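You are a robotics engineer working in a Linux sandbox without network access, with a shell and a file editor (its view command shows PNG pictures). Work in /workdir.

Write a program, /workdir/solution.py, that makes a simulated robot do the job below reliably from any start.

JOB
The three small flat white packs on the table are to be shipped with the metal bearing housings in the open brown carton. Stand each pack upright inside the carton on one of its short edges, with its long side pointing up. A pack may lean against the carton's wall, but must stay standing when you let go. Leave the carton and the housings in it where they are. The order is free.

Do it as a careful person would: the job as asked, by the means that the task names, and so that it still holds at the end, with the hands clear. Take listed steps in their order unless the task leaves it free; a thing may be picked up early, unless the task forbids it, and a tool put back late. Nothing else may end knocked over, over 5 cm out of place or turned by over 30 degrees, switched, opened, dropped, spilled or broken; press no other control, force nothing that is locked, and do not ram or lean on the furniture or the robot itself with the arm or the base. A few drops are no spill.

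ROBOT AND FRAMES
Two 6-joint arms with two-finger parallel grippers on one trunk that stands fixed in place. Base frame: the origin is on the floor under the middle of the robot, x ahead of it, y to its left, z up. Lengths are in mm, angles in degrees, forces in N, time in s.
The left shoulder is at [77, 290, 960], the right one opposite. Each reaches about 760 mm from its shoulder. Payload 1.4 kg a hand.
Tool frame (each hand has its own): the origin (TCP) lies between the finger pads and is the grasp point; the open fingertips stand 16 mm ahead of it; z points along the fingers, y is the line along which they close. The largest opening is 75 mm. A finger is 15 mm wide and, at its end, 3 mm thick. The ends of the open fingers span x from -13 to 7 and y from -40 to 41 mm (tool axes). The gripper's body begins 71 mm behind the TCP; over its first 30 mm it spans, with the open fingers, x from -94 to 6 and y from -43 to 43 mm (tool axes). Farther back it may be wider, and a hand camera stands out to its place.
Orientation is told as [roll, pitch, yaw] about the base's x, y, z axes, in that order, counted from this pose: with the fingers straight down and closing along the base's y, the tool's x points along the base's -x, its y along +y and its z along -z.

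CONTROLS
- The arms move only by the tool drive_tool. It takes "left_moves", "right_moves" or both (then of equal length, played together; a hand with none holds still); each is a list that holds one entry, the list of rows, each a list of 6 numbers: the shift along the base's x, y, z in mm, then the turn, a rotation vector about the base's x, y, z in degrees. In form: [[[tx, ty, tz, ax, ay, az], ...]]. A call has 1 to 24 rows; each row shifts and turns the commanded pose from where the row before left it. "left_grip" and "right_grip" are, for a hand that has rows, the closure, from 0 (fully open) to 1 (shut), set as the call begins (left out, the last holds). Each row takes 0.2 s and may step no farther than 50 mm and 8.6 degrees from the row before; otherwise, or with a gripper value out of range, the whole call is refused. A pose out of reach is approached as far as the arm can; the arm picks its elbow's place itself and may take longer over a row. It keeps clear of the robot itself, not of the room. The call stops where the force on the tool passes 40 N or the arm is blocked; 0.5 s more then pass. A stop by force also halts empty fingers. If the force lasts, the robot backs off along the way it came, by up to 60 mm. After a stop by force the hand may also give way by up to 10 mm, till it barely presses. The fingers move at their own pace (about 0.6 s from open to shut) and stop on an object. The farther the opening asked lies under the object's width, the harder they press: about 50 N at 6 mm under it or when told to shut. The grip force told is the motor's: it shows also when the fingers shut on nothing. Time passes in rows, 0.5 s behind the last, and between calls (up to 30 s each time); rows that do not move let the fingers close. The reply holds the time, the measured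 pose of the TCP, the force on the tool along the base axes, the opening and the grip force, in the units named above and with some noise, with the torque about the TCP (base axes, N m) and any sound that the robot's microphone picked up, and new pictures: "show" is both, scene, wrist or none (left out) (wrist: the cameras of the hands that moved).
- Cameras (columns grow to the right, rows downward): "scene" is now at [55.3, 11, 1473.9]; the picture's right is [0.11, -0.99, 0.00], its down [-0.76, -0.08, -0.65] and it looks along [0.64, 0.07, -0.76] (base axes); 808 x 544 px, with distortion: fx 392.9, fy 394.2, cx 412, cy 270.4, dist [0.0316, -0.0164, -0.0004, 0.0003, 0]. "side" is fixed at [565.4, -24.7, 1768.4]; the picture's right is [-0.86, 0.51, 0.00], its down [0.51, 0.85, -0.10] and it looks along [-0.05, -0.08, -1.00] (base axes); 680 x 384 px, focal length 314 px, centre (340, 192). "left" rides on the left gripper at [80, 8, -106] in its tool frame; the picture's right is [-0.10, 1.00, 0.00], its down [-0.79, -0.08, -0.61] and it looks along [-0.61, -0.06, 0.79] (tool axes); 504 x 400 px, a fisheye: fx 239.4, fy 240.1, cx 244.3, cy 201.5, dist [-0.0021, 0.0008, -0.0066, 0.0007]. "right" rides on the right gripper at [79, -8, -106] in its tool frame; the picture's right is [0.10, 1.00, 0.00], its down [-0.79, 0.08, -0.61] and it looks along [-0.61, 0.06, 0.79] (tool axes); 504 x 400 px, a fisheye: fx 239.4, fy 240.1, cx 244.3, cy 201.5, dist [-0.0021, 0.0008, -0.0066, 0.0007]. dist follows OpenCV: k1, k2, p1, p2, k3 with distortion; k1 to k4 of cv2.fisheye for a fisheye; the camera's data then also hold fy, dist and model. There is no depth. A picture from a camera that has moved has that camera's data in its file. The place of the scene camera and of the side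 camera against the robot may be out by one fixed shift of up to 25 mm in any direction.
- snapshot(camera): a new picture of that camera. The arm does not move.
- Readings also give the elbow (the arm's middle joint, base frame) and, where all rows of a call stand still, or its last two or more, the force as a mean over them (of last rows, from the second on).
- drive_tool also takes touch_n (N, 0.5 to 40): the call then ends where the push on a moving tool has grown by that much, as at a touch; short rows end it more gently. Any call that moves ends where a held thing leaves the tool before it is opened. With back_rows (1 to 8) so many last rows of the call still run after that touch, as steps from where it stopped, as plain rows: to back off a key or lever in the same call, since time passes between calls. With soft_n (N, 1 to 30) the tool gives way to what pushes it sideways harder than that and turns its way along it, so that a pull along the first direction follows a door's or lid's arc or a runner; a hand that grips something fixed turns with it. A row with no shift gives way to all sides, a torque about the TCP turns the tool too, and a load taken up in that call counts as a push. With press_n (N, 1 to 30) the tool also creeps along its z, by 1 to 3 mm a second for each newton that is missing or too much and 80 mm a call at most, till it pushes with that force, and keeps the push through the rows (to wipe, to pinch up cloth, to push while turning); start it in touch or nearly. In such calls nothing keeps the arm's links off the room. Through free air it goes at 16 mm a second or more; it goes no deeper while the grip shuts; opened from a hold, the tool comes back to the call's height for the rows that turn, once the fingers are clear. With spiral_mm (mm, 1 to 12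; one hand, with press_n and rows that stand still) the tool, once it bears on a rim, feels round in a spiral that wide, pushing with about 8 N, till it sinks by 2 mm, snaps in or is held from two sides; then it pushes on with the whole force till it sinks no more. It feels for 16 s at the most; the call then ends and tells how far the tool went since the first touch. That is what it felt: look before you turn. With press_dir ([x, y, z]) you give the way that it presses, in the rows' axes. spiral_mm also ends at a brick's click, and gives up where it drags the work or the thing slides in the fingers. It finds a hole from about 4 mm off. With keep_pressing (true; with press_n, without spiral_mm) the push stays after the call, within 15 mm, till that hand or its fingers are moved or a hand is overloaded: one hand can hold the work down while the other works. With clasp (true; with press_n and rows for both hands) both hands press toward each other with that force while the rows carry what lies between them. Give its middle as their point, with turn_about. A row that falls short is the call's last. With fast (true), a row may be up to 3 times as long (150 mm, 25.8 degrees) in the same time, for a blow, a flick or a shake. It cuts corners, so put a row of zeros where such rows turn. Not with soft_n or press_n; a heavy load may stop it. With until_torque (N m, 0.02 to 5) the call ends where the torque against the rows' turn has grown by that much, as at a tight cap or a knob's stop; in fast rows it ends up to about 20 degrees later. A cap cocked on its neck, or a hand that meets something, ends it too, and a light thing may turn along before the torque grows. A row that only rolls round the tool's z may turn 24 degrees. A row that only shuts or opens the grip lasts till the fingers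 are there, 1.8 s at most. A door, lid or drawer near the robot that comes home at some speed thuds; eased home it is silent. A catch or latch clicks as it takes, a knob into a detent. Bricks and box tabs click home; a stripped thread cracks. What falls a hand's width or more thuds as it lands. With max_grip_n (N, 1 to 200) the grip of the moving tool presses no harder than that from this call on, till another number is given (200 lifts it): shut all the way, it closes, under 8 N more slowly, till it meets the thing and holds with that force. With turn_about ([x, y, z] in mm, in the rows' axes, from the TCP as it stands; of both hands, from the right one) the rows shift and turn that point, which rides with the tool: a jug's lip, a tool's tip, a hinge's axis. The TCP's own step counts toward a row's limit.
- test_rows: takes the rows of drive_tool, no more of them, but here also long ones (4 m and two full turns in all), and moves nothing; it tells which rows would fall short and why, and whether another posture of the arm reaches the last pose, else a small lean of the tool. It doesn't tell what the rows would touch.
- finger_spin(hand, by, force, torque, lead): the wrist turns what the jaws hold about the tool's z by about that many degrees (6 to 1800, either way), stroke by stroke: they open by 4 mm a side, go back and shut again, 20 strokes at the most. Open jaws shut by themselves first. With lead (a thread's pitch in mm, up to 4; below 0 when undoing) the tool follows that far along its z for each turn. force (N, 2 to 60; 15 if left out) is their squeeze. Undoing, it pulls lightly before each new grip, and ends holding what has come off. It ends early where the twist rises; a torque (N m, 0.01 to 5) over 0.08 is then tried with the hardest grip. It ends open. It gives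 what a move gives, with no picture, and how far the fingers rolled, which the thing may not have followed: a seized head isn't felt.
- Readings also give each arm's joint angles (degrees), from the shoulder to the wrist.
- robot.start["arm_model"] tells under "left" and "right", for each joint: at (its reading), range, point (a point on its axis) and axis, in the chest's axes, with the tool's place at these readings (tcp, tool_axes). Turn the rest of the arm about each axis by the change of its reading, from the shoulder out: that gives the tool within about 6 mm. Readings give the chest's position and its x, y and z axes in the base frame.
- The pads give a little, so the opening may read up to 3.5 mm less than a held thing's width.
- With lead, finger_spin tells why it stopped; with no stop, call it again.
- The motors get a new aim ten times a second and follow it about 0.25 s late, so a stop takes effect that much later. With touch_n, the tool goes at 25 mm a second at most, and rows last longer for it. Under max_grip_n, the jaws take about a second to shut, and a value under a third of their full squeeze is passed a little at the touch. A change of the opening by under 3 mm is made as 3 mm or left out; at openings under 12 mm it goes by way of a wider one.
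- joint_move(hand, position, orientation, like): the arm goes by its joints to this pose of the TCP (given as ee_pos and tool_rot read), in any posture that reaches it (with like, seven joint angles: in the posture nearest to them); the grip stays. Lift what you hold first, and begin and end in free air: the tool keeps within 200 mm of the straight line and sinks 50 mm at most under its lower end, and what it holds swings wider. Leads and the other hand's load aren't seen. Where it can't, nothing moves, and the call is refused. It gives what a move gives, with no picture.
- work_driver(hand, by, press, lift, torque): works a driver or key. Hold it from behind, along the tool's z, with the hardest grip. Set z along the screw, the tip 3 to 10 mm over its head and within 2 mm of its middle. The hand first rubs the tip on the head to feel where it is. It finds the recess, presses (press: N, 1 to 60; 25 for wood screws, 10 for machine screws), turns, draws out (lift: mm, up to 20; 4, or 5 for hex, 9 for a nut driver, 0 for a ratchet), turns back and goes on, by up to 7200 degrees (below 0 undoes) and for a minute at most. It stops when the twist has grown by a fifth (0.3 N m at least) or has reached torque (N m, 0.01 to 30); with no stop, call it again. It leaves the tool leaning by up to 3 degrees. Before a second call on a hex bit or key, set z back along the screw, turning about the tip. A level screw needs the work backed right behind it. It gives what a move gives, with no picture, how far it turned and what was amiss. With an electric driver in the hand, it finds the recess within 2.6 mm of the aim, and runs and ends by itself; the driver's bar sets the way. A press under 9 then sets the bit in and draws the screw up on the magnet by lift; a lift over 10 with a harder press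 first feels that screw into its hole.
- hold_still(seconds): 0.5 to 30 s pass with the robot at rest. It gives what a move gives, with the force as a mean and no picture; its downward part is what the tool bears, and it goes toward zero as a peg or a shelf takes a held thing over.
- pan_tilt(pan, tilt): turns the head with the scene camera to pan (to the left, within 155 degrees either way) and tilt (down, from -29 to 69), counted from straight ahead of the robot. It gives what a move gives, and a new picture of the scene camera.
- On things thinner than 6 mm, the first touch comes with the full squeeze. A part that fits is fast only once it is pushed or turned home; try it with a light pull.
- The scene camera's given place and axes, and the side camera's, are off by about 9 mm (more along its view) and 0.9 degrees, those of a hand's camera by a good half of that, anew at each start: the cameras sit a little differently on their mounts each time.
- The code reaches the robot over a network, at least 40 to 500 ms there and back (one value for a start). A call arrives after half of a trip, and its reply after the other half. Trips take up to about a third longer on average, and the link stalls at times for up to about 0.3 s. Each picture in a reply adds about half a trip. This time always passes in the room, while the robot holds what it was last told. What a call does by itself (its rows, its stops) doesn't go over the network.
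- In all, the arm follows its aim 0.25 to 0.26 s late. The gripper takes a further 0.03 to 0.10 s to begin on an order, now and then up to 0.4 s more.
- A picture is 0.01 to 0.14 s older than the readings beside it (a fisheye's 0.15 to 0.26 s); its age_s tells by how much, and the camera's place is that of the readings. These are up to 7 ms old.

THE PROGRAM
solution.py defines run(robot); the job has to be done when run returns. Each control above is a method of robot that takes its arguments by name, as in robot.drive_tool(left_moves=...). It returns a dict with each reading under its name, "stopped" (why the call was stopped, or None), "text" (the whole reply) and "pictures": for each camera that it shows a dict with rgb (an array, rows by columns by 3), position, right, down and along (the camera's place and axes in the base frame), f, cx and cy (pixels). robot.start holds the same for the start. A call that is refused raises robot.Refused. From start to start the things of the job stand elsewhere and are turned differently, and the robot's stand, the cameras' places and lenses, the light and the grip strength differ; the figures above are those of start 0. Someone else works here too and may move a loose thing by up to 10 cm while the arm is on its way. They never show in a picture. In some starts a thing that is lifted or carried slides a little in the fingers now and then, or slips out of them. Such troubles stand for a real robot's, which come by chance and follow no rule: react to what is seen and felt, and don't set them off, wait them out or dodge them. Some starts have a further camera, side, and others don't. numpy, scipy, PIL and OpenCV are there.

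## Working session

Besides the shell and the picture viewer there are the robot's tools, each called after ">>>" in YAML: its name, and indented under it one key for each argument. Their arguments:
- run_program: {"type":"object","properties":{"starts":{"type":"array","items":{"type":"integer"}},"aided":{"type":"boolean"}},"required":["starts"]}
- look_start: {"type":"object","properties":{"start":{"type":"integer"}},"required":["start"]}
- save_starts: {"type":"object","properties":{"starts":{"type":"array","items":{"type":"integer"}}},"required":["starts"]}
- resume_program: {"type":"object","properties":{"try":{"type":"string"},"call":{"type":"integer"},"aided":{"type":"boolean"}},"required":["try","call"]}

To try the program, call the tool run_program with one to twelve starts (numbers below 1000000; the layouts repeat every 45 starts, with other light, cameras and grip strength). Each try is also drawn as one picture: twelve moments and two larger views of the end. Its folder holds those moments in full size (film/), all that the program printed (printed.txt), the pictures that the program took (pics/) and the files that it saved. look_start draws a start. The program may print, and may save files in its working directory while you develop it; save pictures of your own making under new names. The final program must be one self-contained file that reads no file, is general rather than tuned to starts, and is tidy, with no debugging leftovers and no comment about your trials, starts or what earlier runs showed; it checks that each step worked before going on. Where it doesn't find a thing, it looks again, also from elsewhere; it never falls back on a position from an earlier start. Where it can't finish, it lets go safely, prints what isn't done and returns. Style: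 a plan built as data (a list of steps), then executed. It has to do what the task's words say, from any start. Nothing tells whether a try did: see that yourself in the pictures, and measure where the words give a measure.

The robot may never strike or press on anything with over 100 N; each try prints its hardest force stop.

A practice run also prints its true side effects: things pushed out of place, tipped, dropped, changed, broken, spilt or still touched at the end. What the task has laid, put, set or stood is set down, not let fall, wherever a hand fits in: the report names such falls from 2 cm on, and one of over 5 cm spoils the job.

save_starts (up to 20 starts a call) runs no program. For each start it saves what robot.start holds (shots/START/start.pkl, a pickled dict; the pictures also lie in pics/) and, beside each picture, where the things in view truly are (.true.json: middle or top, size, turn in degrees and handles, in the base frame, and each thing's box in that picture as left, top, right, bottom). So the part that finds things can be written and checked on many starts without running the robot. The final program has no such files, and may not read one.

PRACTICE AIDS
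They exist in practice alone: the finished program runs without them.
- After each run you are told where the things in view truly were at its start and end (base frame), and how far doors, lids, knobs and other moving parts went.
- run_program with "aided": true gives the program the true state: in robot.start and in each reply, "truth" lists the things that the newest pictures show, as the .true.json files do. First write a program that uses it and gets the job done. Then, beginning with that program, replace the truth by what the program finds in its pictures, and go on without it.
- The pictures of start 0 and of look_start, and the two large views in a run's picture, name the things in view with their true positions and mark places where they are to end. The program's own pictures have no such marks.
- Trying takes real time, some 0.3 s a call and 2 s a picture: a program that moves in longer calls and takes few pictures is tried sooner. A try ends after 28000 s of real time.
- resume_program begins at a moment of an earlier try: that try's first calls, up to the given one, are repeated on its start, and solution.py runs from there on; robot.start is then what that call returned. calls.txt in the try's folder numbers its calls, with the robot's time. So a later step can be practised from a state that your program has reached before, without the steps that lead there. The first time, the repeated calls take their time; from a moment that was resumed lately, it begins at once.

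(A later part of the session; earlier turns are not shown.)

```bash
cd /workdir && cat lib/g_stray.py lib/h_plan.py
```

```text
# ----------------------------------------------------------------------------- finding a pack however it has fallen

FACES = np.vstack([np.eye(3), -np.eye(3)])
EDGE_FACES = np.array([(a, b) for a, b in itertools.combinations(range(6), 2) if (a - b) % 3]).T
EDGE_RUNS = np.cross(*FACES[EDGE_FACES]) * PACK
EDGE_ENDS = np.concatenate([FACES[EDGE_FACES].sum(0) * PACK / 2 + way * EDGE_RUNS for way in (-0.5, 0.5)])
EDGE_LENGTHS = np.linalg.norm(EDGE_RUNS, axis=1)
DOT_EDGES = np.repeat(np.arange(12), np.round(EDGE_LENGTHS / 9).astype(int))
DOT_SHARES = np.concatenate([(np.arange(n, dtype=np.float32) + 0.5) / n for n in np.bincount(DOT_EDGES)])[:, None]
CORE = vector(*np.mgrid[-28:29:14, -18:19:12].reshape(2, -1), 0)
DICE = np.random.default_rng(0)


class LevelView:
    """A picture redrawn on a level plane, a pixel to the millimetre, with only the carton's inside or outside."""

    def __init__(self, view, carton, middle, inside, known):
        self.eye, self.corner = place(view.pose), np.r_[middle[:2] - 200, TABLE + 40]
        points = self.corner + vector(*np.mgrid[:400, :400][::-1], 0)
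        pixels = view.project(points)
        red, green, blue = np.moveaxis(cv2.GaussianBlur(view.rgb, (0, 0), 0.7), -1, 0)
        self.light = sample(np.log(np.maximum(1.4 * blue - 0.4 * red, 0) + 10), pixels)
        self.darkest = cv2.erode(sample(np.log(green + 10), pixels), np.ones((7, 7), np.uint8))
        self.inside = inside
        if inside:
            self.clear = self.cover(carry(carton, box_corners(CARTON / 2 - WALL - 2)[::2] * (X + Y) + CARTON * Z))
        else:
            self.clear = 1 - self.cover(carry(carton_middle(carton), box_corners(CARTON / 2 + 2)))
        self.clear *= sample(view.clear, pixels, cv2.INTER_NEAREST) * (unit(self.eye - points)[..., 2] > 0.45)
        for pack in known:
            self.clear *= 1 - self.cover(carry(pack, box_corners(PACK / 2 + (3 if inside else 15))))
        yellow = sample(view.yellow, pixels)
        patches = cv2.morphologyEx(cv2.GaussianBlur(yellow, (0, 0), 2), cv2.MORPH_TOPHAT, np.ones((35, 35), np.uint8))
        self.yellow = np.clip(25 * patches - 2, 0, 4) * (self.darkest > 3) * self.clear

    def at(self, points):
        share = (self.corner[2] - self.eye[2]) / (points[..., 2:] - self.eye[2])
        return (self.eye + (points - self.eye) * share - self.corner)[..., :2].astype(np.float32)

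    def cover(self, points):
        return cv2.fillConvexPoly(np.zeros((400, 400), np.uint8), cv2.convexHull(self.at(points).astype(np.int32)), 1)

    def evidence(self, packs, width):
        """About how many centimetres of each pack's edges show, less what speaks against it: a pack has no dark spots."""
        eye = np.einsum("nji,nj->ni", packs[:, :3, :3], self.eye - place(packs))
        facing = np.clip(8 * (eye @ FACES.T - abs(FACES) @ PACK / 2) / np.linalg.norm(eye, axis=1, keepdims=True), 0, 1)
        shade = facing * (0.6 + 0.4 * np.maximum(packs[:, 2, :3] @ FACES.T, 0))
        ends = carry(packs, EDGE_ENDS)
        start, end = np.split(self.at(ends), 2, axis=1)
        length = np.linalg.norm(end - start, axis=-1) + 1e-6
        if self.inside:
            weight = np.subtract(*shade.T[EDGE_FACES]).T * np.clip((ends[:, :12, 2] + ends[:, 12:, 2]) / 60 - TABLE / 30, 0.3, 1)
        else:
            weight = 0.4 * (np.maximum(*facing.T[EDGE_FACES]) + abs(np.subtract(*facing.T[EDGE_FACES]))).T
        weight = weight * np.minimum(length / EDGE_LENGTHS, 1)
        dots = start[:, DOT_EDGES] + (end - start)[:, DOT_EDGES] * DOT_SHARES
        across = ((end - start)[..., ::-1] * np.float32([width, -width]) / length[..., None])[:, DOT_EDGES]
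        fall = sample(self.light, dots - across) - sample(self.light, dots + across)
        weight = weight[:, DOT_EDGES] * sample(self.clear, dots, cv2.INTER_NEAREST)
        if not self.inside:
            ridge = sample(self.light, dots) - sample(self.light, dots + across) - fall / 2
            brass = sample(self.yellow, self.at(carry(packs, [(-13.5, 0, 0), (13.5, 0, 0)]))).min(1)
            return (weight * (np.tanh(12 * np.maximum(abs(fall), 2 * ridge)) - 0.7)).sum(1) + brass
        core = carry(packs, CORE)
        shown = sample(self.clear, self.at(core), cv2.INTER_NEAREST) * (core[..., 2] > TABLE + 18)
        light = sample(self.darkest, self.at(core)) * shown
        spots = (np.clip(light.max(1, keepdims=True) - light - 0.4, 0, 1) * shown).mean(1)
        return ((weight * np.tanh(4 * fall) - 0.4 * abs(weight)).sum(1)
                - 30 * spots * np.maximum(abs(unit(eye)[:, 2]), 0.5))


def resting_poses(carton, middle, span, count=60000):
    """Random poses in which a pack may have come to rest within `span` of a place in the carton or on the table."""
    inside = in_carton(carton, middle)
    yaw = np.where(DICE.random(count) < 0.5, DICE.uniform(0, 180, count), DICE.normal(DICE.choice((0, 90), count), 5))
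    lean = DICE.normal(0, DICE.choice((3, 10, 25) if inside else (1, 1, 15), (count, 1)), (count, 3))
    poses = turn(Z, yaw) @ turn(lean) @ turn(np.eye(3), (90, 90, 0))[DICE.integers(0, 3, count)]
    half = abs(poses[:, :3, :3]) @ PACK / 2
    limit = CARTON[:2] / 2 - WALL - 2 - half[:, :2] if inside else np.inf
    spot = place(inv(carton) @ shift(middle))[:2] + np.minimum(span, 1.15 * limit) * DICE.uniform(-1, 1, (count, 2))
    height = np.maximum(half[:, 2] + DICE.choice((3, 3, PLATE, 20, BOSS[1]), count), DICE.uniform(28, 38, count))
    return carton @ shift(np.c_[np.clip(spot, -limit, limit), height if inside else half[:, 2]]) @ poses


def find_stray(views, carton, housings, known, poses):
    """The likeliest pose of a pack besides the known ones, bred from the given poses, and its score."""
    def score_of(packs, width):
        corners = carry(inv(carton) @ packs, box_corners(PACK / 2))
        lowest, out = corners[..., 2].min(1), (abs(corners[..., :2]) - CARTON[:2] / 2).max(-1)
        within = (PACK / 2 - abs(np.einsum("nkj,nji->nki", solid - place(packs)[:, None], packs[:, :3, :3]))).min(-1)
        faults = [within.max(-1)] + ([2 - lowest, lowest - BOSS[1] - 1, out.max(1) + WALL - 1] if inside
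                                     else [abs(lowest) - 2, -out.min(1) - 2])
        return np.mean([level.evidence(packs, width) for level in levels], 0) - np.maximum(faults, 0).sum(0) / 2

    inside = in_carton(carton, place(poses[0]))
    levels = [LevelView(view, carton, place(poses).mean(0), inside, known) for view in views]
    boss = np.array([(0, 0, -2), (9, 0, -2), (-9, 0, -2), (0, 9, -2), (0, -9, -2), (0, 0, -14)]) + BOSS[1] * Z
    solid = np.vstack([carry(carton, boss + (x, y, 0)) for x, y in housings] + [carry(pack, CORE) for pack in known])
    poses = poses[:, None]
    for width, keep, brood, spread in ((4, 600, 15, 4), (3, 300, 25, 3), (2.2, 120, 40, 2), (1.6, 40, 80, 1.2),
                                       (1.5, 15, 150, 0.7), (1.5, 8, 150, 0.4), (1.5, 1, 1, 0)):
        parts = np.array_split(poses.reshape(-1, 4, 4), 12)
        scores = np.concatenate([score_of(part, width) for part in parts if len(part)]).reshape(poses.shape[:2])
        best = np.argsort(-scores.max(1))[:keep]
        change = DICE.normal(0, spread, (len(best), brood, 6)) * (DICE.random((len(best), brood, 6)) < 0.6)
        change[:, 0] = 0
        poses = poses[best, scores[best].argmax(1), None] @ shift(0.8 * change[..., :3]) @ turn(1.8 * change[..., 3:])
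    return poses[0, 0], scores.max()


def in_carton(carton, point):
    return (abs(place(inv(carton) @ shift(point))[:2]) < CARTON[:2] / 2).all()


# ----------------------------------------------------------------------------- choosing the moves

FINGERTIP = shift([7, 0, 16])
TAKE, LET_GO = 66.0, 59.0                # the openings at which a pack is taken, and let go in the carton
CREEP = 4.0                              # how far a pack creeps out of the pads while it is turned between them
SWAY = 10.0                              # degrees by which a pack leans off the wall while its foot slides down it
OVER_RIM = RIM - FLOOR + 17
LEAST_TILT = 26.0                        # a pack that is gripped with less tilt cannot be turned upright at once
SPOTS = shift([(0, 0, 8), (20, 0, 8), (-20, 0, 8), (0, 12, 8), (0, -12, 8)])   # where a pack may be pressed on
DRAG_SHARES = np.linspace(0, 1, 5)
ALL = np.s_[:]


def sift(options, arm, way, *needs):
    """Keeps the options whose way is in reach and meets each need: stages, opening, blocks, least and ample room.

    Ways cost more if they are tight, near the joints' limits, or near poses at which a step has failed."""
    way = np.array(way)
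    spare = arm.reach(way).min(0)
    keep, cost = spare > 3.5, options.cost + np.maximum(14 - spare, 0) ** 2 / 16
    for stages, opening, blocks, least, ample in needs:
        clear = room(way[stages][:, keep], opening, blocks).min(0)
        cost[keep] += 0.7 * np.maximum(ample - clear, 0)
        keep[keep] = clear > least
    near = keep & (way[..., 0, 3].min(0) < 400)
    keep[near] = room(way[:, near], 75, TRUNK).min(0) > 18
    options, way = options[keep], way[:, keep]
    options.cost = cost[keep]
    for pose in arm.setbacks:
        apart = np.maximum(distance(way, pose), distance(way @ arm.lens, pose @ arm.lens)).min(0)
        options.cost = options.cost + 8 * np.maximum(1 - apart / 80, 0)
    return options


def way_to(tool):
    """From hovering to a tool pose at the table."""
    return [shift(up * Z) @ tool @ shift(-back * Z) for up, back in ((50, 45), (18, 40), (10, 18), (0, 0))]


def grip_way(pack, o):
    """From hovering to the grip across the pack's width, near one end."""
    return way_to(pack @ turn(Z, o.end) @ shift(PINCH + CREEP * X) @ turn(X, o.lean) @ turn(Y, -o.tilt) @ DOWN @ inv(PAD))


def grips(options, arm, pack_of, blocks, tilts, leans=(0,)):
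    """The options with a grip added. The more the tool is tilted, the less the pack has to swing later."""
    o = options.times(end=(0, 180), tilt=tilts, lean=leans)
    o.cost = o.cost + np.where(o.tilt < LEAST_TILT, 24 - o.tilt / 6, ((44 - o.tilt) / 5) ** 2) + abs(o.lean) / 2
    way = grip_way(pack_of(o), o)
    return sift(o, arm, way + [shift(30 * Z) @ way[-1]], (np.s_[:1], 75, blocks, 12, 18), (np.s_[1:], TAKE, blocks, 5, 13))


def plan_grip(arm, pack, blocks):
    return grips(choices(), arm, lambda o: pack, blocks, np.arange(0, 49, 4), (-4, 0, 4)).cheapest()


def drag_path(o):
    """The shifts that a pack goes through as it is drawn along; it may first swerve round something."""
    return np.array([place(turn(Z, o.toward) @ shift(vector(share * o.length, min(4 * share, (1 - share) / 0.75) * o.swerve, 0)))
                     for share in DRAG_SHARES])


def drag_way(arm, pack, path, o):
    """From hovering to the shut fingers' tips on the pack, along the path and up again."""
    tool = turn(Z, bearing(arm.hand, pack) + o.aside) @ turn(Y, -o.tilt) @ turn(Z, o.roll) @ DOWN
    return [put(tool, FINGERTIP, shift(move) @ pack @ SPOTS[o.spot]) for move in (45 * Z, *path, path[-1] + 45 * Z)]


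def presses(arm, pack, blocks):
    """The ways in which an arm can set its fingertips on a pack: on their ends, or on the side of one."""
    o = choices(aside=range(-45, 46, 15), tilt=range(4, 71, 3), roll=range(-105, 106, 15), spot=range(len(SPOTS)))
    o.cost = (o.tilt / 20) ** 2 + abs(o.roll) / 60 + abs(o.aside) / 30 + 3 * (o.spot > 0)
    o = o[(o.tilt < 35) | (abs(o.roll) >= 75)]
    o = sift(o, arm, drag_way(arm, pack, [0 * X], o)[:2], (np.s_[1:], 0, [TABLE_BLOCK], 12.5, 0), (ALL, 0, blocks, 5, 18))
    return o.cheapest_of(o.aside * 100 + o.tilt, 4)


def plan_drag(arm, pressers, pack, blocks, table):
    """A path that draws the pack to where the arm can grip it, and a way for an arm to press on it meanwhile."""
    o = choices(length=np.arange(20, 361, 20), toward=np.arange(0, 360, 15), swerve=(0, -20, 20, -40, 40))
    o.cost = 7 + o.length / 30 + abs(o.swerve) / 10
    path = drag_path(o)
    sweep = shift(np.concatenate([path[:-1] + share * np.diff(path, axis=0) for share in (1 / 3, 2 / 3, 1)])) @ pack
    o = o[(pack_room(sweep, blocks).min(0) > min(pack_room(pack, blocks), 14) - 1)
          & (table.margin(sweep).min(0) > min(table.margin(pack), 45) - 1)]
    o = grips(o.cheapest_of(o.length * 360 + o.toward), arm, lambda o: shift(drag_path(o)[-1]) @ pack, blocks, (8, 28, 36, 44))
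    starts = [(presser, presses(presser, pack, blocks)) for presser in pressers]
    for target in o.cheapest_of(o.length * 360 + o.toward).in_order()[:25]:
        path = drag_path(target)
        for presser, press in starts:
            press = sift(press, presser, drag_way(presser, pack, path, press)[2:], (ALL, 0, blocks, 9, 14))
            if len(press):
                return types.SimpleNamespace(cost=target.cost, path=path, grip=target, arm=presser, press=press.cheapest())
    return None


def plan_handover(giver, taker, blocks, table):
    """A place on the table at which one arm can lay a pack down and an arm can grip it well."""
    def pack_of(o):
        return on_table(o.x, o.y, o.yaw, PACK[2] / 2)

    o = choices(x=np.arange(280, 700, 30), y=np.arange(-600, 601, 30), yaw=np.arange(0, 360, 15))
    o = o[table.margin(pack_of(o)) > 60]
    o = o[pack_room(pack_of(o), blocks) > 25]
    way = lay_way(giver.held, pack_of(o))
    o = sift(o, giver, way + way_to(way[-1])[:2], (ALL, 75, blocks, 16, 0))
    o.cost = o.cost + np.maximum(100 - table.margin(pack_of(o)), 0) / 20
    best = grips(o, taker, pack_of, blocks, (28, 36, 44)).cheapest()
    return best and types.SimpleNamespace(cost=best.cost, pack=pack_of(best))


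def lay_way(held, pack):
    """From hovering to laying a held pack at a pose. One that hangs steeply is drawn over the table till it is flat,
    and one that is held by its thickness is leaned over so far that it settles flat."""
    if abs(held[1, 2]) > 0.5:
        pack = pack @ shift(17 * Z) @ turn(X, 55)
    rest = min(swing_of(held) - 42, 0)
    tool = pack @ inv(swung(held, rest))
    way = [put(tool, swung(held, share * rest) @ HEEL, pack @ shift([-0.6 * (1 - share) * rest, 0, sunk * rest]) @ HEEL)
           for share, sunk in ((0, 0), (0.25, 0.12), (0.5, 0.08), (0.75, 0.04), (1, 0))]
    return [shift(35 * Z) @ way[0]] + way


def pivot_way(carton, held, swing, o):
    """Leads the pack's foot against the outside of a wall, till the pack has turned to `swing` between the pads.

    The foot is pressed on early and rises all the while, so that the wall's friction helps to turn the pack."""
    frame = wall_frame(carton, o.wall, o.along) @ shift([-WALL, 0, RIM - FLOOR]) @ turn(X, o.tip)
    way, flatness = [], max(swing_of(held) - 53, 0)
    for share, clear, depth in ((0, 28, 20), (0, 10, 42), (0, flatness - 8, 44), (0.25, flatness / 2 - 12, 40),
                                (0.5, -10, 35), (0.75, -6, 30), (1, -4, 25), (1, 14, 20), (1, 22, -20)):
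        tilt = o.tilt + share ** 2 * (o.extra - swing - o.tilt)
        part = swung(held, share * (swing_of(held) - swing)) @ TOE
        way.append(put(frame @ turn(Y, -tilt) @ DOWN, part, frame @ shift([-clear, 0, -depth])))
    return way


def plan_pivot(arm, carton, held, swing, blocks, table):
    o = choices(wall=range(4), along=np.arange(-72, 73, 24), tip=np.arange(-48, 49, 12), tilt=np.arange(-24, 61, 8),
                extra=(0, 12, 24))
    rise = swing_of(held) + o.tilt
    o.cost = (np.maximum(rise - 40, 0) / 8) ** 2 + (o.tip / 24) ** 2 + o.extra / 10 + abs(o.along) / 72
    o = o[((o.wall % 2 == 1) | (abs(o.along) < 30)) & (rise < 78) & (rise >= o.extra) & (o.extra - swing < 62)]
    o = o[arm.reach(pivot_way(carton, held, swing, o)[-1]) > 3.5]
    way = pivot_way(carton, held, swing, o)
    o.cost = o.cost + abs(arm.angles(way[0])[..., 5]) / 60 + np.clip(80 - table.margin(way[0] @ held), 0, 80) / 16
    others = blocks + [TABLE_BLOCK]
    o = sift(o, arm, way, (np.s_[::2], 50, [carton_block(carton)], 4, 8), (np.s_[::4], 50, others, 16, 22))
    return o[pack_room(np.array(pivot_way(carton, held, swing, o))[:2] @ held, others).min(0) > 12].cheapest()


def slot_swing(o):
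    """The swing at which the pack ends leaning off the wall by `rest` while the tool leans toward it by `lean`."""
    return -o.lean - o.rest


def slot_pose(arm, carton, o, held, off, up, sway=0):
    """The tool, with the pack's heel `off` from the wall and its lowest corner `up` over the floor."""
    up = np.maximum(up, o.drop)
    frame, tip, rise = wall_frame(carton, o.wall, o.along), np.radians(o.tip), up - o.drop
    arch = turn(leaning_axis(arm.hand, frame), o.arch * rise / (OVER_RIM - o.drop))
    tool = arch @ frame @ turn(X, o.tip) @ turn(Y, sway - o.lean) @ DOWN
    side = -PACK[1] / 2 * np.sign(tip) * (1 - np.cos(tip)) - o.slope * rise * np.tan(tip)
    return put(tool, held @ HEEL, frame @ shift(vector(off, side, up + PACK[1] / 2 * abs(np.sin(tip)))))


def slot_way(arm, carton, o, held):
    """Over the rim, down with the foot along the wall into the gap beside the housings, upright, to the floor, out.

    The way out starts straight up, so that a pack which was held on a corner settles back on its edge."""
    sway = np.maximum(SWAY - o.rest, 0)
    off = np.maximum(5.5 - o.rest / 4 - o.drop / 4, 0)
    stages = ((o.inward, OVER_RIM, sway), (0.7 * o.inward, 100, sway), (0.4 * o.inward, 75, sway), (3, 52, sway),
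              (o.drop / 9 - 4, 34, sway), (o.drop / 12 - 3, 9, sway), (off, 9, 0), (off, 0, 0))
    way = [slot_pose(arm, carton, o, held, *stage) for stage in stages]
    frame = wall_frame(carton, o.wall, o.along)
    return way + [frame @ shift(vector(-22 * np.tan(np.radians(o.lean)), o.tip / 4, 32)) @ inv(frame) @ way[-1]]


def walls_of(carton):
    return [Block(carton_middle(carton), CARTON / 2 + [20, 20, 0], 0.0, WALL + 20)]


def find_slots(arm, carton, press):
    """For each place along the walls, the gentlest way for the arm to stand a pack there."""
    def way_of(o):
        return np.array(slot_way(arm, carton, o, held_at(slot_swing(o))))

    walls = walls_of(carton)
    o = choices(wall=range(4), along=np.arange(-72, 73, 6), tip=np.arange(-30, 31, 6), lean=np.arange(-4, 37, 2),
                rest=(3, 7, 11, 16, 21), drop=(0, 9, 16, 26, 35))
    o.cost = (o.tip / 10) ** 2 + ((o.lean - 6) / 12) ** 2 + ((o.rest - 3) / 4) ** 2 + (o.drop / 7) ** 2
    o.cost = o.cost + (abs(o.tip) > 26) * (4 + o.drop / 2)
    o = o[((o.wall % 2 == 1) | (abs(o.along) < 40)) & (slot_swing(o) < 0)].times(arch=(0,), slope=(0,), inward=(0,))
    o = o[arm.reach(slot_pose(arm, carton, o, held_at(slot_swing(o)), 0, o.drop)) > 3.5]
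    o = o.cheapest_of(o.wall * 1000 + o.along, 800)
    o = sift(o, arm, way_of(o)[5:], (np.s_[2:3], LET_GO, walls, 2, 0), (np.s_[:1], 50, walls, 0, 0),
             (np.s_[2:], LET_GO, press + [TABLE_BLOCK], 8, 18))
    o = o.cheapest_of(o.wall * 1000 + o.along, 20).times(arch=(0, 10, 20, 30, 40), slope=(0, 0.5, 1), inward=(14, 28))
    o.cost = o.cost + o.arch / 40 + o.inward / 100
    o = o[arm.reach(way_of(o)).min(0) > 3.5]
    o = o.cheapest_of(o.wall * 1000 + o.along, 60)
    way = way_of(o)
    clear = np.minimum(room(way[:5], 50, walls + press).min(0) + 2, pack_room(way[:3] @ held_at(slot_swing(o)), walls).min(0))
    o.cost = o.cost + np.maximum(10 - clear, 0) / 4 + 3 * np.maximum(4 - clear, 0)
    o = o[clear > 2]
    return o.cheapest_of(o.wall * 1000 + o.along).times(hand=(arm.hand,))


def slot_gap(slots, housings):
    """The width of the free floor along the wall at each slot, as far as the housings have been seen."""
    width = np.full(len(slots), 20.0)
    frames = inv(wall_frame(np.eye(4), slots.wall, slots.along))
    for x, y in housings:
        corners = carry(frames, box_corners(HOUSING / 2) + [x, y, 0])
        beside = (corners[..., 1].min(-1) < PACK[1] / 2 + 2) & (corners[..., 1].max(-1) > -PACK[1] / 2 - 2)
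        width = np.where(beside, np.minimum(width, corners[..., 0].min(-1)), width)
    return width


def slots_fit(arms, carton, slots, packs):
    """Which slots stay open beside each of the standing packs."""
    held = held_at(slot_swing(slots))
    ways = np.array([slot_way(arms[hand], carton, slots, held) for hand in SIDE])
    way = np.where((slots.hand == "left")[:, None, None], *ways)
    carried = np.concatenate([way[[3, 7]] @ held, [standing_pose(carton, slots)]])
    return np.array([(room(way[7], LET_GO, [pack_block(pack)]) > 7) & (room(way[3], 50, [pack_block(pack)]) > 7)
                     & (pack_room(carried, [pack_block(pack)]).min(0) > 8) for pack in packs], bool).reshape(len(packs), len(slots))


def assign(slots, fits, orders):
    """The best of the orders, with a slot for each of its packs.

    An order lists, for each pack, what it costs either hand to get hold of it."""
    best = (np.inf, None, [])
    for name, costs in orders.items():
        picks = np.ix_(*[np.arange(len(slots))] * len(costs))
        total = sum((slots.cost + (1.2 - 0.1 * n) * np.where(slots.hand == "left", *cost))[i]
                    for n, (cost, i) in enumerate(zip(costs, picks)))
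        total = total + sum(300.0 * ~fits[i, j] for i, j in itertools.combinations(picks, 2))
        if total.size and total.min() < best[0]:
            best = (total.min(), name, [slots[[i]].cheapest() for i in np.unravel_index(total.argmin(), total.shape)])
    return best[1:]


def fishing_grip(o):
    """A grip across the width or, on edge, the thickness of a pack, in a frame whose y runs between the gripped faces."""
    grip = shift(vector(o.along, 0, np.where(o.face % 180, PACK[1] / 2 - 8, 3))) @ turn(Z, o.twist)
    return grip @ turn(X, o.lean) @ turn(Y, -o.tilt) @ DOWN @ inv(PAD)


def fishing_way(arm, pack, top, o):
    """From a height down to a grip on a pack that lies anyhow."""
    grip = pack @ turn(X, o.face) @ turn(Z, o.end) @ fishing_grip(o)
    up = unit(Z - grip[..., 2:3, 1] * grip[..., :3, 1])
    axis, rise = leaning_axis(arm.hand, pack), (top - pack[2, 3]) * Z
    return [put(turn(axis, share ** 2 * o.arch) @ grip, PAD, shift(share * rise + 22 * up) @ grip @ PAD)
            for share in np.linspace(1, 0, 7)] + [grip]


def plan_fishing(arm, pack, top, blocks, walls):
    """The best grip on a pack that lies anyhow. Fingers that come down askew turn the pack as they close."""
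    o = choices(face=(0, 90, 180, 270), end=(0, 180), tilt=np.arange(-16, 129, 8), lean=(-14, 0, 14),
                twist=(-24, -12, 0, 12, 24), along=(-23, -11, 0, 11), arch=(0,))
    steep = -fishing_way(arm, pack, top, o)[-1][:, 2, 2]
    o.cost = 8 * (1 - steep) + abs(o.lean) / 6 + (o.twist / 10) ** 2 + abs(o.tilt - 30) / 60
    o = o[(steep > 0.6) & ((o.tilt <= 48) | (o.face % 180 == 0) & (o.along < -20))]
    o = o[arm.reach(fishing_way(arm, pack, top, o)[-1]) > 3.5]
    plans = []
    for opening, extra, fitting in ((72, 0, o), (64, 2, o[(o.face % 180 == 0) & (o.twist == 0)]),
                                    (34, 2, o[(o.face % 180 > 0) & (abs(o.twist) < 20)])):
        grip = fishing_way(arm, pack, top, fitting)[-1]
        some = fitting[np.minimum(room(grip, opening, blocks), room(grip, 0.6 * opening, blocks)) > -2].times(arch=(0, 20, 40))
        some.cost = some.cost + extra + some.arch / 30
        some = sift(some, arm, fishing_way(arm, pack, top, some), (np.s_[-1:], opening, blocks, -2, 6),
                    (np.s_[:-1], opening, blocks, -2, 6)).times(opening=(opening,))
        way = np.array(fishing_way(arm, pack, top, some))
        plans += some[pack_room(way[:5] @ inv(way[-1]) @ pack, walls).min(0) > min(pack_room(pack, walls), 0) - 2].in_order()[:1]
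    return min(plans, key=lambda plan: plan.cost, default=None)


def nudge_way(pack, move, top, o):
    """Sets the shut fingers' tips on a pack's upper side and draws it along."""
    upper = abs(pack[2, :3]).argmax()
    crown = place(pack) + pack[:3, upper] * np.sign(pack[2, upper]) * PACK[upper] / 2
    crown = crown + np.multiply.outer(o.ahead, unit(move)) + np.multiply.outer(o.aside, np.cross(Z, unit(move)))
    tool, high = turn(Z, o.yaw) @ turn(Y, -o.tilt) @ turn(X, o.lean) @ DOWN, top - pack[2, 3] - 15
    return [put(tool, shift(16 * Z), shift(crown + share * move + up * Z))
            for share, up in ((0.4, high), (0.25, 0.7 * high), (0.1, 0.4 * high), (0, 10), (0, 0), (1, 0), (1, 25),
                              (0.7, 0.7 * high), (0.4, high))]


def plan_nudge(arm, pack, move, top, blocks):
    """A way to draw a flat pack along, or to tip one over that is on edge; that one is best taken from behind."""
    ahead = (0, 8, 16) if lies_flat(pack) else (-6, -2, 2, 6)
    o = choices(yaw=np.arange(0, 360, 15), tilt=np.arange(-8, 45, 4), lean=np.arange(-30, 31, 10), ahead=ahead,
                aside=(-15, 0, 15))
    o.cost = (o.tilt / 20) ** 2 + (o.lean / 20) ** 2 + (o.ahead - ahead[0]) / 2 + abs(o.aside) / 5
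    o = o[arm.reach(nudge_way(pack, move, top, o)[4]) > 3.5]
    return sift(o, arm, nudge_way(pack, move, top, o), (ALL, 0, blocks, -2, 2)).cheapest()


def lies_flat(pack):
    return abs(pack[2, 2]) > 0.75


def plan_view(arm, carton, points, blocks, away_from=(), facing=Z):
    """A tool pose well above the things from which the camera sees most of the points, from near."""
    middle = shift([*np.mean(points, axis=0)[:2], TABLE])
    o = choices(out=np.arange(-210, 91, 30), aside=(-100, -50, 0, 50, 100), up=(250, 290, 330, 370),
                tilt=range(0, 49, 12), lean=(-16, 0, 16), roll=(-90, -45, 0, 45, 90))
    frame = middle @ turn(Z, bearing(arm.hand, middle))
    o.tool = put(frame @ turn(Y, -o.tilt) @ turn(X, o.lean) @ turn(Z, o.roll) @ DOWN, arm.mount(),
                 frame @ shift(vector(o.out, o.aside, o.up)))
    o.cost = o.up / 100 + abs(o.roll) / 180 + abs(o.lean) / 32 + np.hypot(o.out, o.aside) / 200
    o = o[o.tool[:, 2, 3] > RIM + 45]
    o = sift(o, arm, [o.tool], (ALL, 75, blocks, 45, 0))
    if arm.held is not None:
        o = o[pack_room(o.tool @ arm.held, blocks) > 35]
    if not len(o):
        raise Trouble(f"the {arm.hand} hand's camera cannot get near enough")
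    cameras = o.tool @ arm.mount()
    sight = unit(np.mean(points, axis=0) - place(cameras))
    o.cost = o.cost - 20 * shows(arm.view, cameras, carton, points).mean(-1) - 10 * np.minimum(-sight @ facing, 0.4)
    o.cost = o.cost + 20 * np.maximum(0.85 - (sight * cameras[:, :3, 2]).sum(-1), 0)
    for pose in away_from:
        o.cost = o.cost + np.maximum(70 - distance(o.tool, pose), 0) / 5
    return o.cheapest().tool


def lifted(arm, pose, asides):
    """Joint angles for a pose and for poses above it, with the arm more or less drawn in and swung aside."""
    o = choices(aside=asides, up=(0, 22, 50, 90, 140, 200), back=(0, -45, 50, 110))
    poses = shift(carry(turn(Z, bearing(arm.hand, pose)), vector(-o.back, o.aside, o.up))) @ pose
    return np.vstack([arm.angles(pose), np.clip(arm.angles(poses[1:]), LIMITS[0] + 12, LIMITS[1] - 12)])


def plan_travel(arm, goal, blocks, table):
    """Poses on the way to a goal in free air.

    The arm lifts at either end, as far as it takes to keep well clear, and carries a pack low over the table if it can."""
    def leg(a, b):
        way = tool_pose(arm.hand, np.linspace(a, b, 2 + int(abs(b - a).max() / 2.5)))
        clear = np.minimum(room(way, arm.opening, blocks), room(way, arm.opening, TRUNK) + 6)
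        astray = 0
        if arm.held is not None:
            packs = way @ arm.held
            clear = np.minimum(clear, 1.5 * pack_room(packs, blocks))
            astray = np.mean(np.clip((150 - table.margin(packs)) / 37, 0, 3) + np.maximum(packs[:, 2, 3] - RIM - 60, 0) / 40)
        tightness = np.maximum(36 - np.minimum(clear[1:], clear[:-1]), 0) ** 3 / 400
        return abs(b - a).max() * (1 + astray + tightness.mean()), clear.min()

    for asides in ((0,), (0, -60, 60, -140, 140)):
        firsts, lasts = lifted(arm, arm.tool(), asides), lifted(arm, goal, asides)
        ups, downs = [leg(firsts[0], q) for q in firsts], [leg(q, lasts[0]) for q in lasts]
        least = min(14, ups[0][1] - 3, downs[0][1] - 3)
        pairs = itertools.product(*([i for i, (_, clear) in enumerate(legs) if clear > least] for legs in (ups, downs)))
        best, way = np.inf, None
        for ends, i, j in sorted((ups[i][0] + downs[j][0], i, j) for i, j in pairs)[:1500]:
            if ends + abs(firsts[i] - lasts[j]).max() < best:
                cost, clear = leg(firsts[i], lasts[j])
                if ends + cost < best and clear > least:
                    best, way = ends + cost, [tool_pose(arm.hand, q) for q, n in ((firsts[i], i), (lasts[j], j)) if n]
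        if way is not None:
            return way + [goal]
    arm.fail("has no clear way", goal)
```

```bash
cd /workdir && sed -n 1,300p lib/i_job.py
```

```text
# ----------------------------------------------------------------------------- the steps of the job

PACKS = 3
IN_HAND, STRAY = PACKS, PACKS + 1        # the numbers of a pack that is held, and of one that has fallen badly
SLACK_GRIP, LIGHT_GRIP, FIRM_GRIP = 2.0, 5.0, 9.0   # N; in the slack one a pack turns easily between the pads
HOME = {hand: shift([260, 450 * side, 1000]) @ DOWN for hand, side in SIDE.items()}


class Job:
    """What is known of the table, and the steps that work on it. A step raises Trouble unless it has worked."""

    def __init__(self, robot):
        self.belief = Belief()
        self.head = Head(robot, self.belief)
        self.arms = {hand: Arm(robot, hand, self.belief) for hand in SIDE}
        self.lying = {}                  # poses of the packs on the table, by number
        self.standing = []               # the slots in which packs have been stood
        self.stray = None                # the pose of a pack that neither lies flat on the table nor stands
        self.leads = []                  # the last places at which a pack was lost, each with the arm that lost it
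        self.sightings = []              # views of the place that is being searched, each with the carton's pose
        self.tries_left = collections.Counter(searching=3, fishing=12)
        self.housings = []
        self.mistakes = []               # what looked like a pack from afar, and not from near
        self.vain_moves = []             # ways in which the stray pack could not be drawn
        self.rolls = []
        self.table = None
        self.press = []                  # blocks that cover the press at the back of the table

    @property
    def carton(self):
        return carton_pose(self.belief)

    def loose_things(self, *but):
        packs = [pack_block(pack) for number, pack in self.lying.items() if number not in but]
        packs += [] if self.stray is None or STRAY in but else [pack_block(self.stray)]
        return packs + [Block(on_table(*middle, 0, 24), 24 * Z, radius) for middle, radius in self.rolls]

    def beside_carton(self, *but):
        return self.loose_things(*but) + self.press

    def blocks(self, *but):
        return self.beside_carton(*but) + ([] if self.table is None else [carton_block(self.carton)])

    def loaded(self):
        """The arm that holds a pack, if any."""
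        return next((arm for arm in self.arms.values() if arm.held is not None), None)

    def upright(self):
        return sum(slot.checked for slot in self.standing)

    def hide_carton(self, view, pack=None):
        """Takes the carton out of a picture; only its opening, if a pack is seen in front of one of its walls."""
        corners = box_corners(CARTON / 2)
        if pack is not None:
            depths = (inv(wall_frame(self.carton, np.arange(4), 0)) @ np.array([pack, view.pose])[:, None])[..., 0, 3]
            corners = corners[1::2] if (depths.max(0) < -WALL).any() else corners
        view.hide(carry(carton_middle(self.carton), filled(corners)), 2)

    # ---- moving about

    def travel(self, arm, goal):
        for _ in range(2):
            arm.way_out = []
            arm.swing(*plan_travel(arm, goal, self.blocks() + [TABLE_BLOCK], self.table))
            if distance(arm.tool(), goal) < 20:
                arm.settle(goal, within=6)
                return
            arm.anchor()
        arm.fail("did not get where it should", goal)

    def back_out(self, arm):
        way, arm.way_out = arm.way_out, []
        if way:
            arm.glide(*way)

    def park(self, arm):
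        self.back_out(arm)
        if arm.held is None and distance(arm.tool(), HOME[arm.hand]) > 60:
            self.travel(arm, HOME[arm.hand])

    def make_way(self, arm):
        self.park(self.arms[OTHER[arm.hand]])

    # ---- looking

    def missing(self):
        """How many packs are neither standing, nor held, nor surely seen on the table."""
        known = [slot for slot in self.standing if slot.found] + [p for p in self.lying.values() if not self.doubts(p)]
        return PACKS - len(known) - bool(self.loaded()) - (self.stray is not None)

    def keep_likeliest(self, cards):
        self.lying = {}
        self.lying = dict(enumerate(sorted(cards, key=self.doubts)[:max(self.missing(), 0)]))

    def note_packs(self, view):
        """Adds the packs that a picture shows on the table."""
        self.hide_carton(view)
        cards = list(self.lying.values())
        for card, _ in find_cards(view):
            if within_reach(place(card)) and all(distance(card, other) > 45 for other in cards):
                cards.append(card)
        self.keep_likeliest(cards)

    def survey(self):
        """Finds the carton, the packs and what else is on the table, with the head turned several ways if need be."""
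        for arm in self.arms.values():
            self.park(arm)
        if self.loaded():
            self.belief.loosen("carton", [30, 30, 8])
            self.measure_carton(self.loaded(), 110)
            return
        self.lying, view = {}, None
        for gaze in ((), (0, 55), (-25, 52), (25, 52), (0, 42)):
            picture = self.head.look(*gaze)
            if self.place_carton(picture):
                view = picture
                self.note_packs(view)
                if not self.missing():
                    break
        if view is None:
            raise Trouble("the carton is not to be seen")
        self.rolls = find_rolls(view)
        if not self.standing:
            self.table = Table(view, self.footprints())
            self.press = press_blocks(self.table.front @ shift(PRESS_BACK * X))

    def footprints(self):
        blocks = self.loose_things() + [carton_block(self.carton)]
        return np.vstack([carry(block.pose, box_corners(block.half + block.rounding / 2)) for block in blocks])

    def search_lost(self):
        """Notes where a pack was lost, and looks into the carton at once if it was over that."""
        self.stray = None
        for arm in self.arms.values():
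            self.back_out(arm)
            if arm.lost is not None:
                self.leads, arm.lost = [(arm, arm.lost), *self.leads[:2]], None
                if in_carton(self.carton, self.leads[0][1]) and not self.loaded():
                    self.search_at(*self.leads[0])

    def search(self):
        """Looks with the hands' cameras for the packs that the head has not seen, first where one was lost."""
        def wanted():
            return self.missing() > 0 and not self.loaded() and self.stray is None

        arms = sorted(self.arms.values(), key=lambda arm: -SIDE[arm.hand] * self.carton[1, 3])
        places = [(arm, place(self.carton) + [x, y * SIDE[arm.hand], 0])
                  for x, y in ((0, 0), (-170, 90), (0, 210), (150, 90)) for arm in arms]
        doubted = [(self.arms["left" if pack[1, 3] > 0 else "right"], place(pack))
                   for pack in self.lying.values() if self.doubts(pack)]
        for arm, middle in self.leads[:1] + doubted + self.leads[1:] + places:
            if wanted():
                with contextlib.suppress(Trouble):
                    self.search_at(arm, middle)
        self.tries_left["searching"] -= wanted()

    def search_at(self, arm, middle):
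        """Looks for one more pack, however it lies, in the carton or about a place on the table.

        The longer the search has been in vain, the fainter a likeness is taken up."""
        self.make_way(arm)
        arm.open_to(75)
        self.sightings, tried, least = [], [], 1.6 + 0.6 * self.tries_left["searching"]
        if in_carton(self.carton, middle):
            middle = place(self.carton)
            areas = [(carry(wall_frame(self.carton, wall, 0), vector(*np.mgrid[8:50:20, -1:1.1:0.25].reshape(2, -1), 40)
                            * [1, 90 if wall % 2 else 55, 1]), wall_frame(self.carton, wall, 0)[:3, 0]) for wall in range(4)]
        else:
            areas = [(vector(*np.mgrid[-90:91:30, -90:91:30].reshape(2, -1), TABLE + 20) + middle * (X + Y), Z)] * 2
        for points, facing in areas:
            self.look_into_carton(arm, points, tried, facing)
            tried.append(arm.tool())
        pack, score = self.best_stray(middle, 120)
        if score < least - 1.6:
            return
        self.sightings, tried = self.sightings[-1:], []
        inward = np.sign(pack[:3, 2] @ (place(self.carton) - place(pack))) * pack[:3, 2]
        for facing in (Z, inward, -inward):
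            self.look_into_carton(arm, carry(pack, box_corners(PACK / 2)), tried, facing)
            tried.append(arm.tool())
        pack, score = self.best_stray(place(pack), 25)
        if score > least:
            self.note_stray(arm, pack)

    def best_stray(self, middle, span):
        """The likeliest pose for a further pack within `span` of a place, in the views taken, and its score."""
        views = [copy.copy(view) for view, _ in self.sightings]
        for view, (_, carton) in zip(views, self.sightings):
            view.pose = self.carton @ inv(carton) @ view.pose
        known = [standing_pose(self.carton, slot, slot.out) for slot in self.standing if slot.found]
        known += [pack for pack in self.lying.values() if not self.doubts(pack)]
        poses = resting_poses(self.carton, middle, span)
        if not in_carton(self.carton, middle):
            clear = np.min([gap(poses, [0 * X], block)[:, 0] for block in self.blocks(*self.lying, STRAY)], axis=0)
            poses = poses[(clear > 5) & (self.table.margin(poses) > -30)]
        if not len(poses):
            raise Trouble("no pack can lie there")
        return find_stray(views, self.carton, self.housing_places(), known, poses)

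    def housing_places(self):
        return self.housings if len(self.housings) else [(x, y) for x in (-62, 0, 62) for y in (-28, 28)]

    def note_stray(self, arm, pack):
        inside = in_carton(self.carton, place(pack))
        stands = inside and as_standing(self.carton, pack)
        cards = [card for card in self.lying.values() if distance(card, pack) > 45]
        if inside:
            self.standing = [slot for slot in self.standing if slot.found]
        if stands:
            wall, along, out = stands
            self.standing.append(types.SimpleNamespace(hand=arm.hand, wall=wall, along=along, out=out, found=True,
                                                       checked=False))
        elif not inside and abs(pack[2, 2]) > 0.96:
            cards.append(on_table(*place(pack)[:2], heading(pack), PACK[2] / 2))
            self.mistakes = [card for card in self.mistakes if distance(card, pack) > 45]
        else:
            self.lying, self.stray, arm.lost = dict(enumerate(cards)), pack, place(pack)
            return
        self.keep_likeliest(cards)

    def doubts(self, card):
        """How many reasons there are to think that a white patch is no pack."""
        return sum(distance(card, other) < 35 for other in self.mistakes) + (distance(card, self.carton) > 450)

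    def place_carton(self, view):
        if "carton" in self.belief.slots and see_carton(self.head, view):
            return True
        carton = find_carton(view)
        if carton is None:
            return False
        known = heading(self.carton) if "carton" in self.belief.slots else 0.0
        self.belief.start("carton", [*place(carton)[:2], known + (heading(carton) - known + 90) % 180 - 90], [30, 30, 5])
        see_carton(self.head, view, 14)
        return True

    def measure_carton(self, arm, radius):
        """Measures the carton from two places, and returns the poses from which it has looked."""
        outline = carry(carton_middle(self.carton), filled(box_corners(CARTON / 2)[1::2], 3))
        seen, tried = 0, []
        while seen < 2 and len(tried) < 5:
            blocks = [carton_block(shift(25 * Z) @ self.carton), *self.press]
            tried.append(plan_view(arm, self.carton, outline, blocks, tried))
            self.travel(arm, tried[-1])
            seen += see_carton(arm, arm.look(), 25 if seen else radius) > 0
        if not seen:
            raise Trouble(f"the {arm.hand} hand's camera does not find the carton")
        return tried

    def orient(self, arm):
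        """Learns from the carton how far the arm is from its readings, and where the housings lie."""
        if arm.oriented:
            return
        self.make_way(arm)
        arm.knows_tips = see_fingertips(arm)
        tried = self.measure_carton(arm, 70)
        arm.oriented = True
        floor = carry(self.carton, vector(*np.mgrid[-95:96:19, -55:56:22].reshape(2, -1), PLATE))
        if not len(self.housings):
            self.housings = find_housings(self.look_into_carton(arm, floor, tried), self.carton)

    def look_into_carton(self, arm, points, away_from=(), facing=Z):
        self.travel(arm, plan_view(arm, self.carton, points, self.blocks(), away_from, facing))
        return self.add_sighting(arm)

    def add_sighting(self, arm):
        view = arm.look()
        self.sight_carton(arm, view)
        self.sightings.append((view, self.carton))
        return view

    def sight_carton(self, arm, view):
        """Measures the carton, searching farther and farther for it, and tells whether it is seen."""
        if see_carton(arm, view) or see_carton(arm, view, 20):
            return True
        self.belief.loosen("carton", [15, 15, 4])
        return see_carton(arm, view, 50) > 0

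    def mistake(self, arm, number, how, pose=None):
        """Ends a step on a pack that does not seem to lie as it was thought to."""
        self.mistakes.append(self.lying[number])
        arm.fail(how, pose)

    def sight_pack(self, arm, number, radius):
        """Measures a lying pack from the hand's camera; it has to be within `radius` of where it is expected."""
        view = arm.look()
        self.hide_carton(view, self.lying[number])
        if not see_pack(arm, view, radius):
            self.mistake(arm, number, "does not see the pack where it was")
        self.lying[number] = pack_pose(self.belief)
        return self.lying[number]

    def approach(self, arm, number, hover):
        """Goes to a pose over a pack, and measures the pack and, if need be, the fingertips."""
        self.travel(arm, hover)
        self.belief.start("pack", [*place(self.lying[number])[:2], heading(self.lying[number])], [12, 12, 6])
        pack = self.sight_pack(arm, number, 110)
        arm.knows_tips = arm.knows_tips or see_fingertips(arm)
        return pack
```

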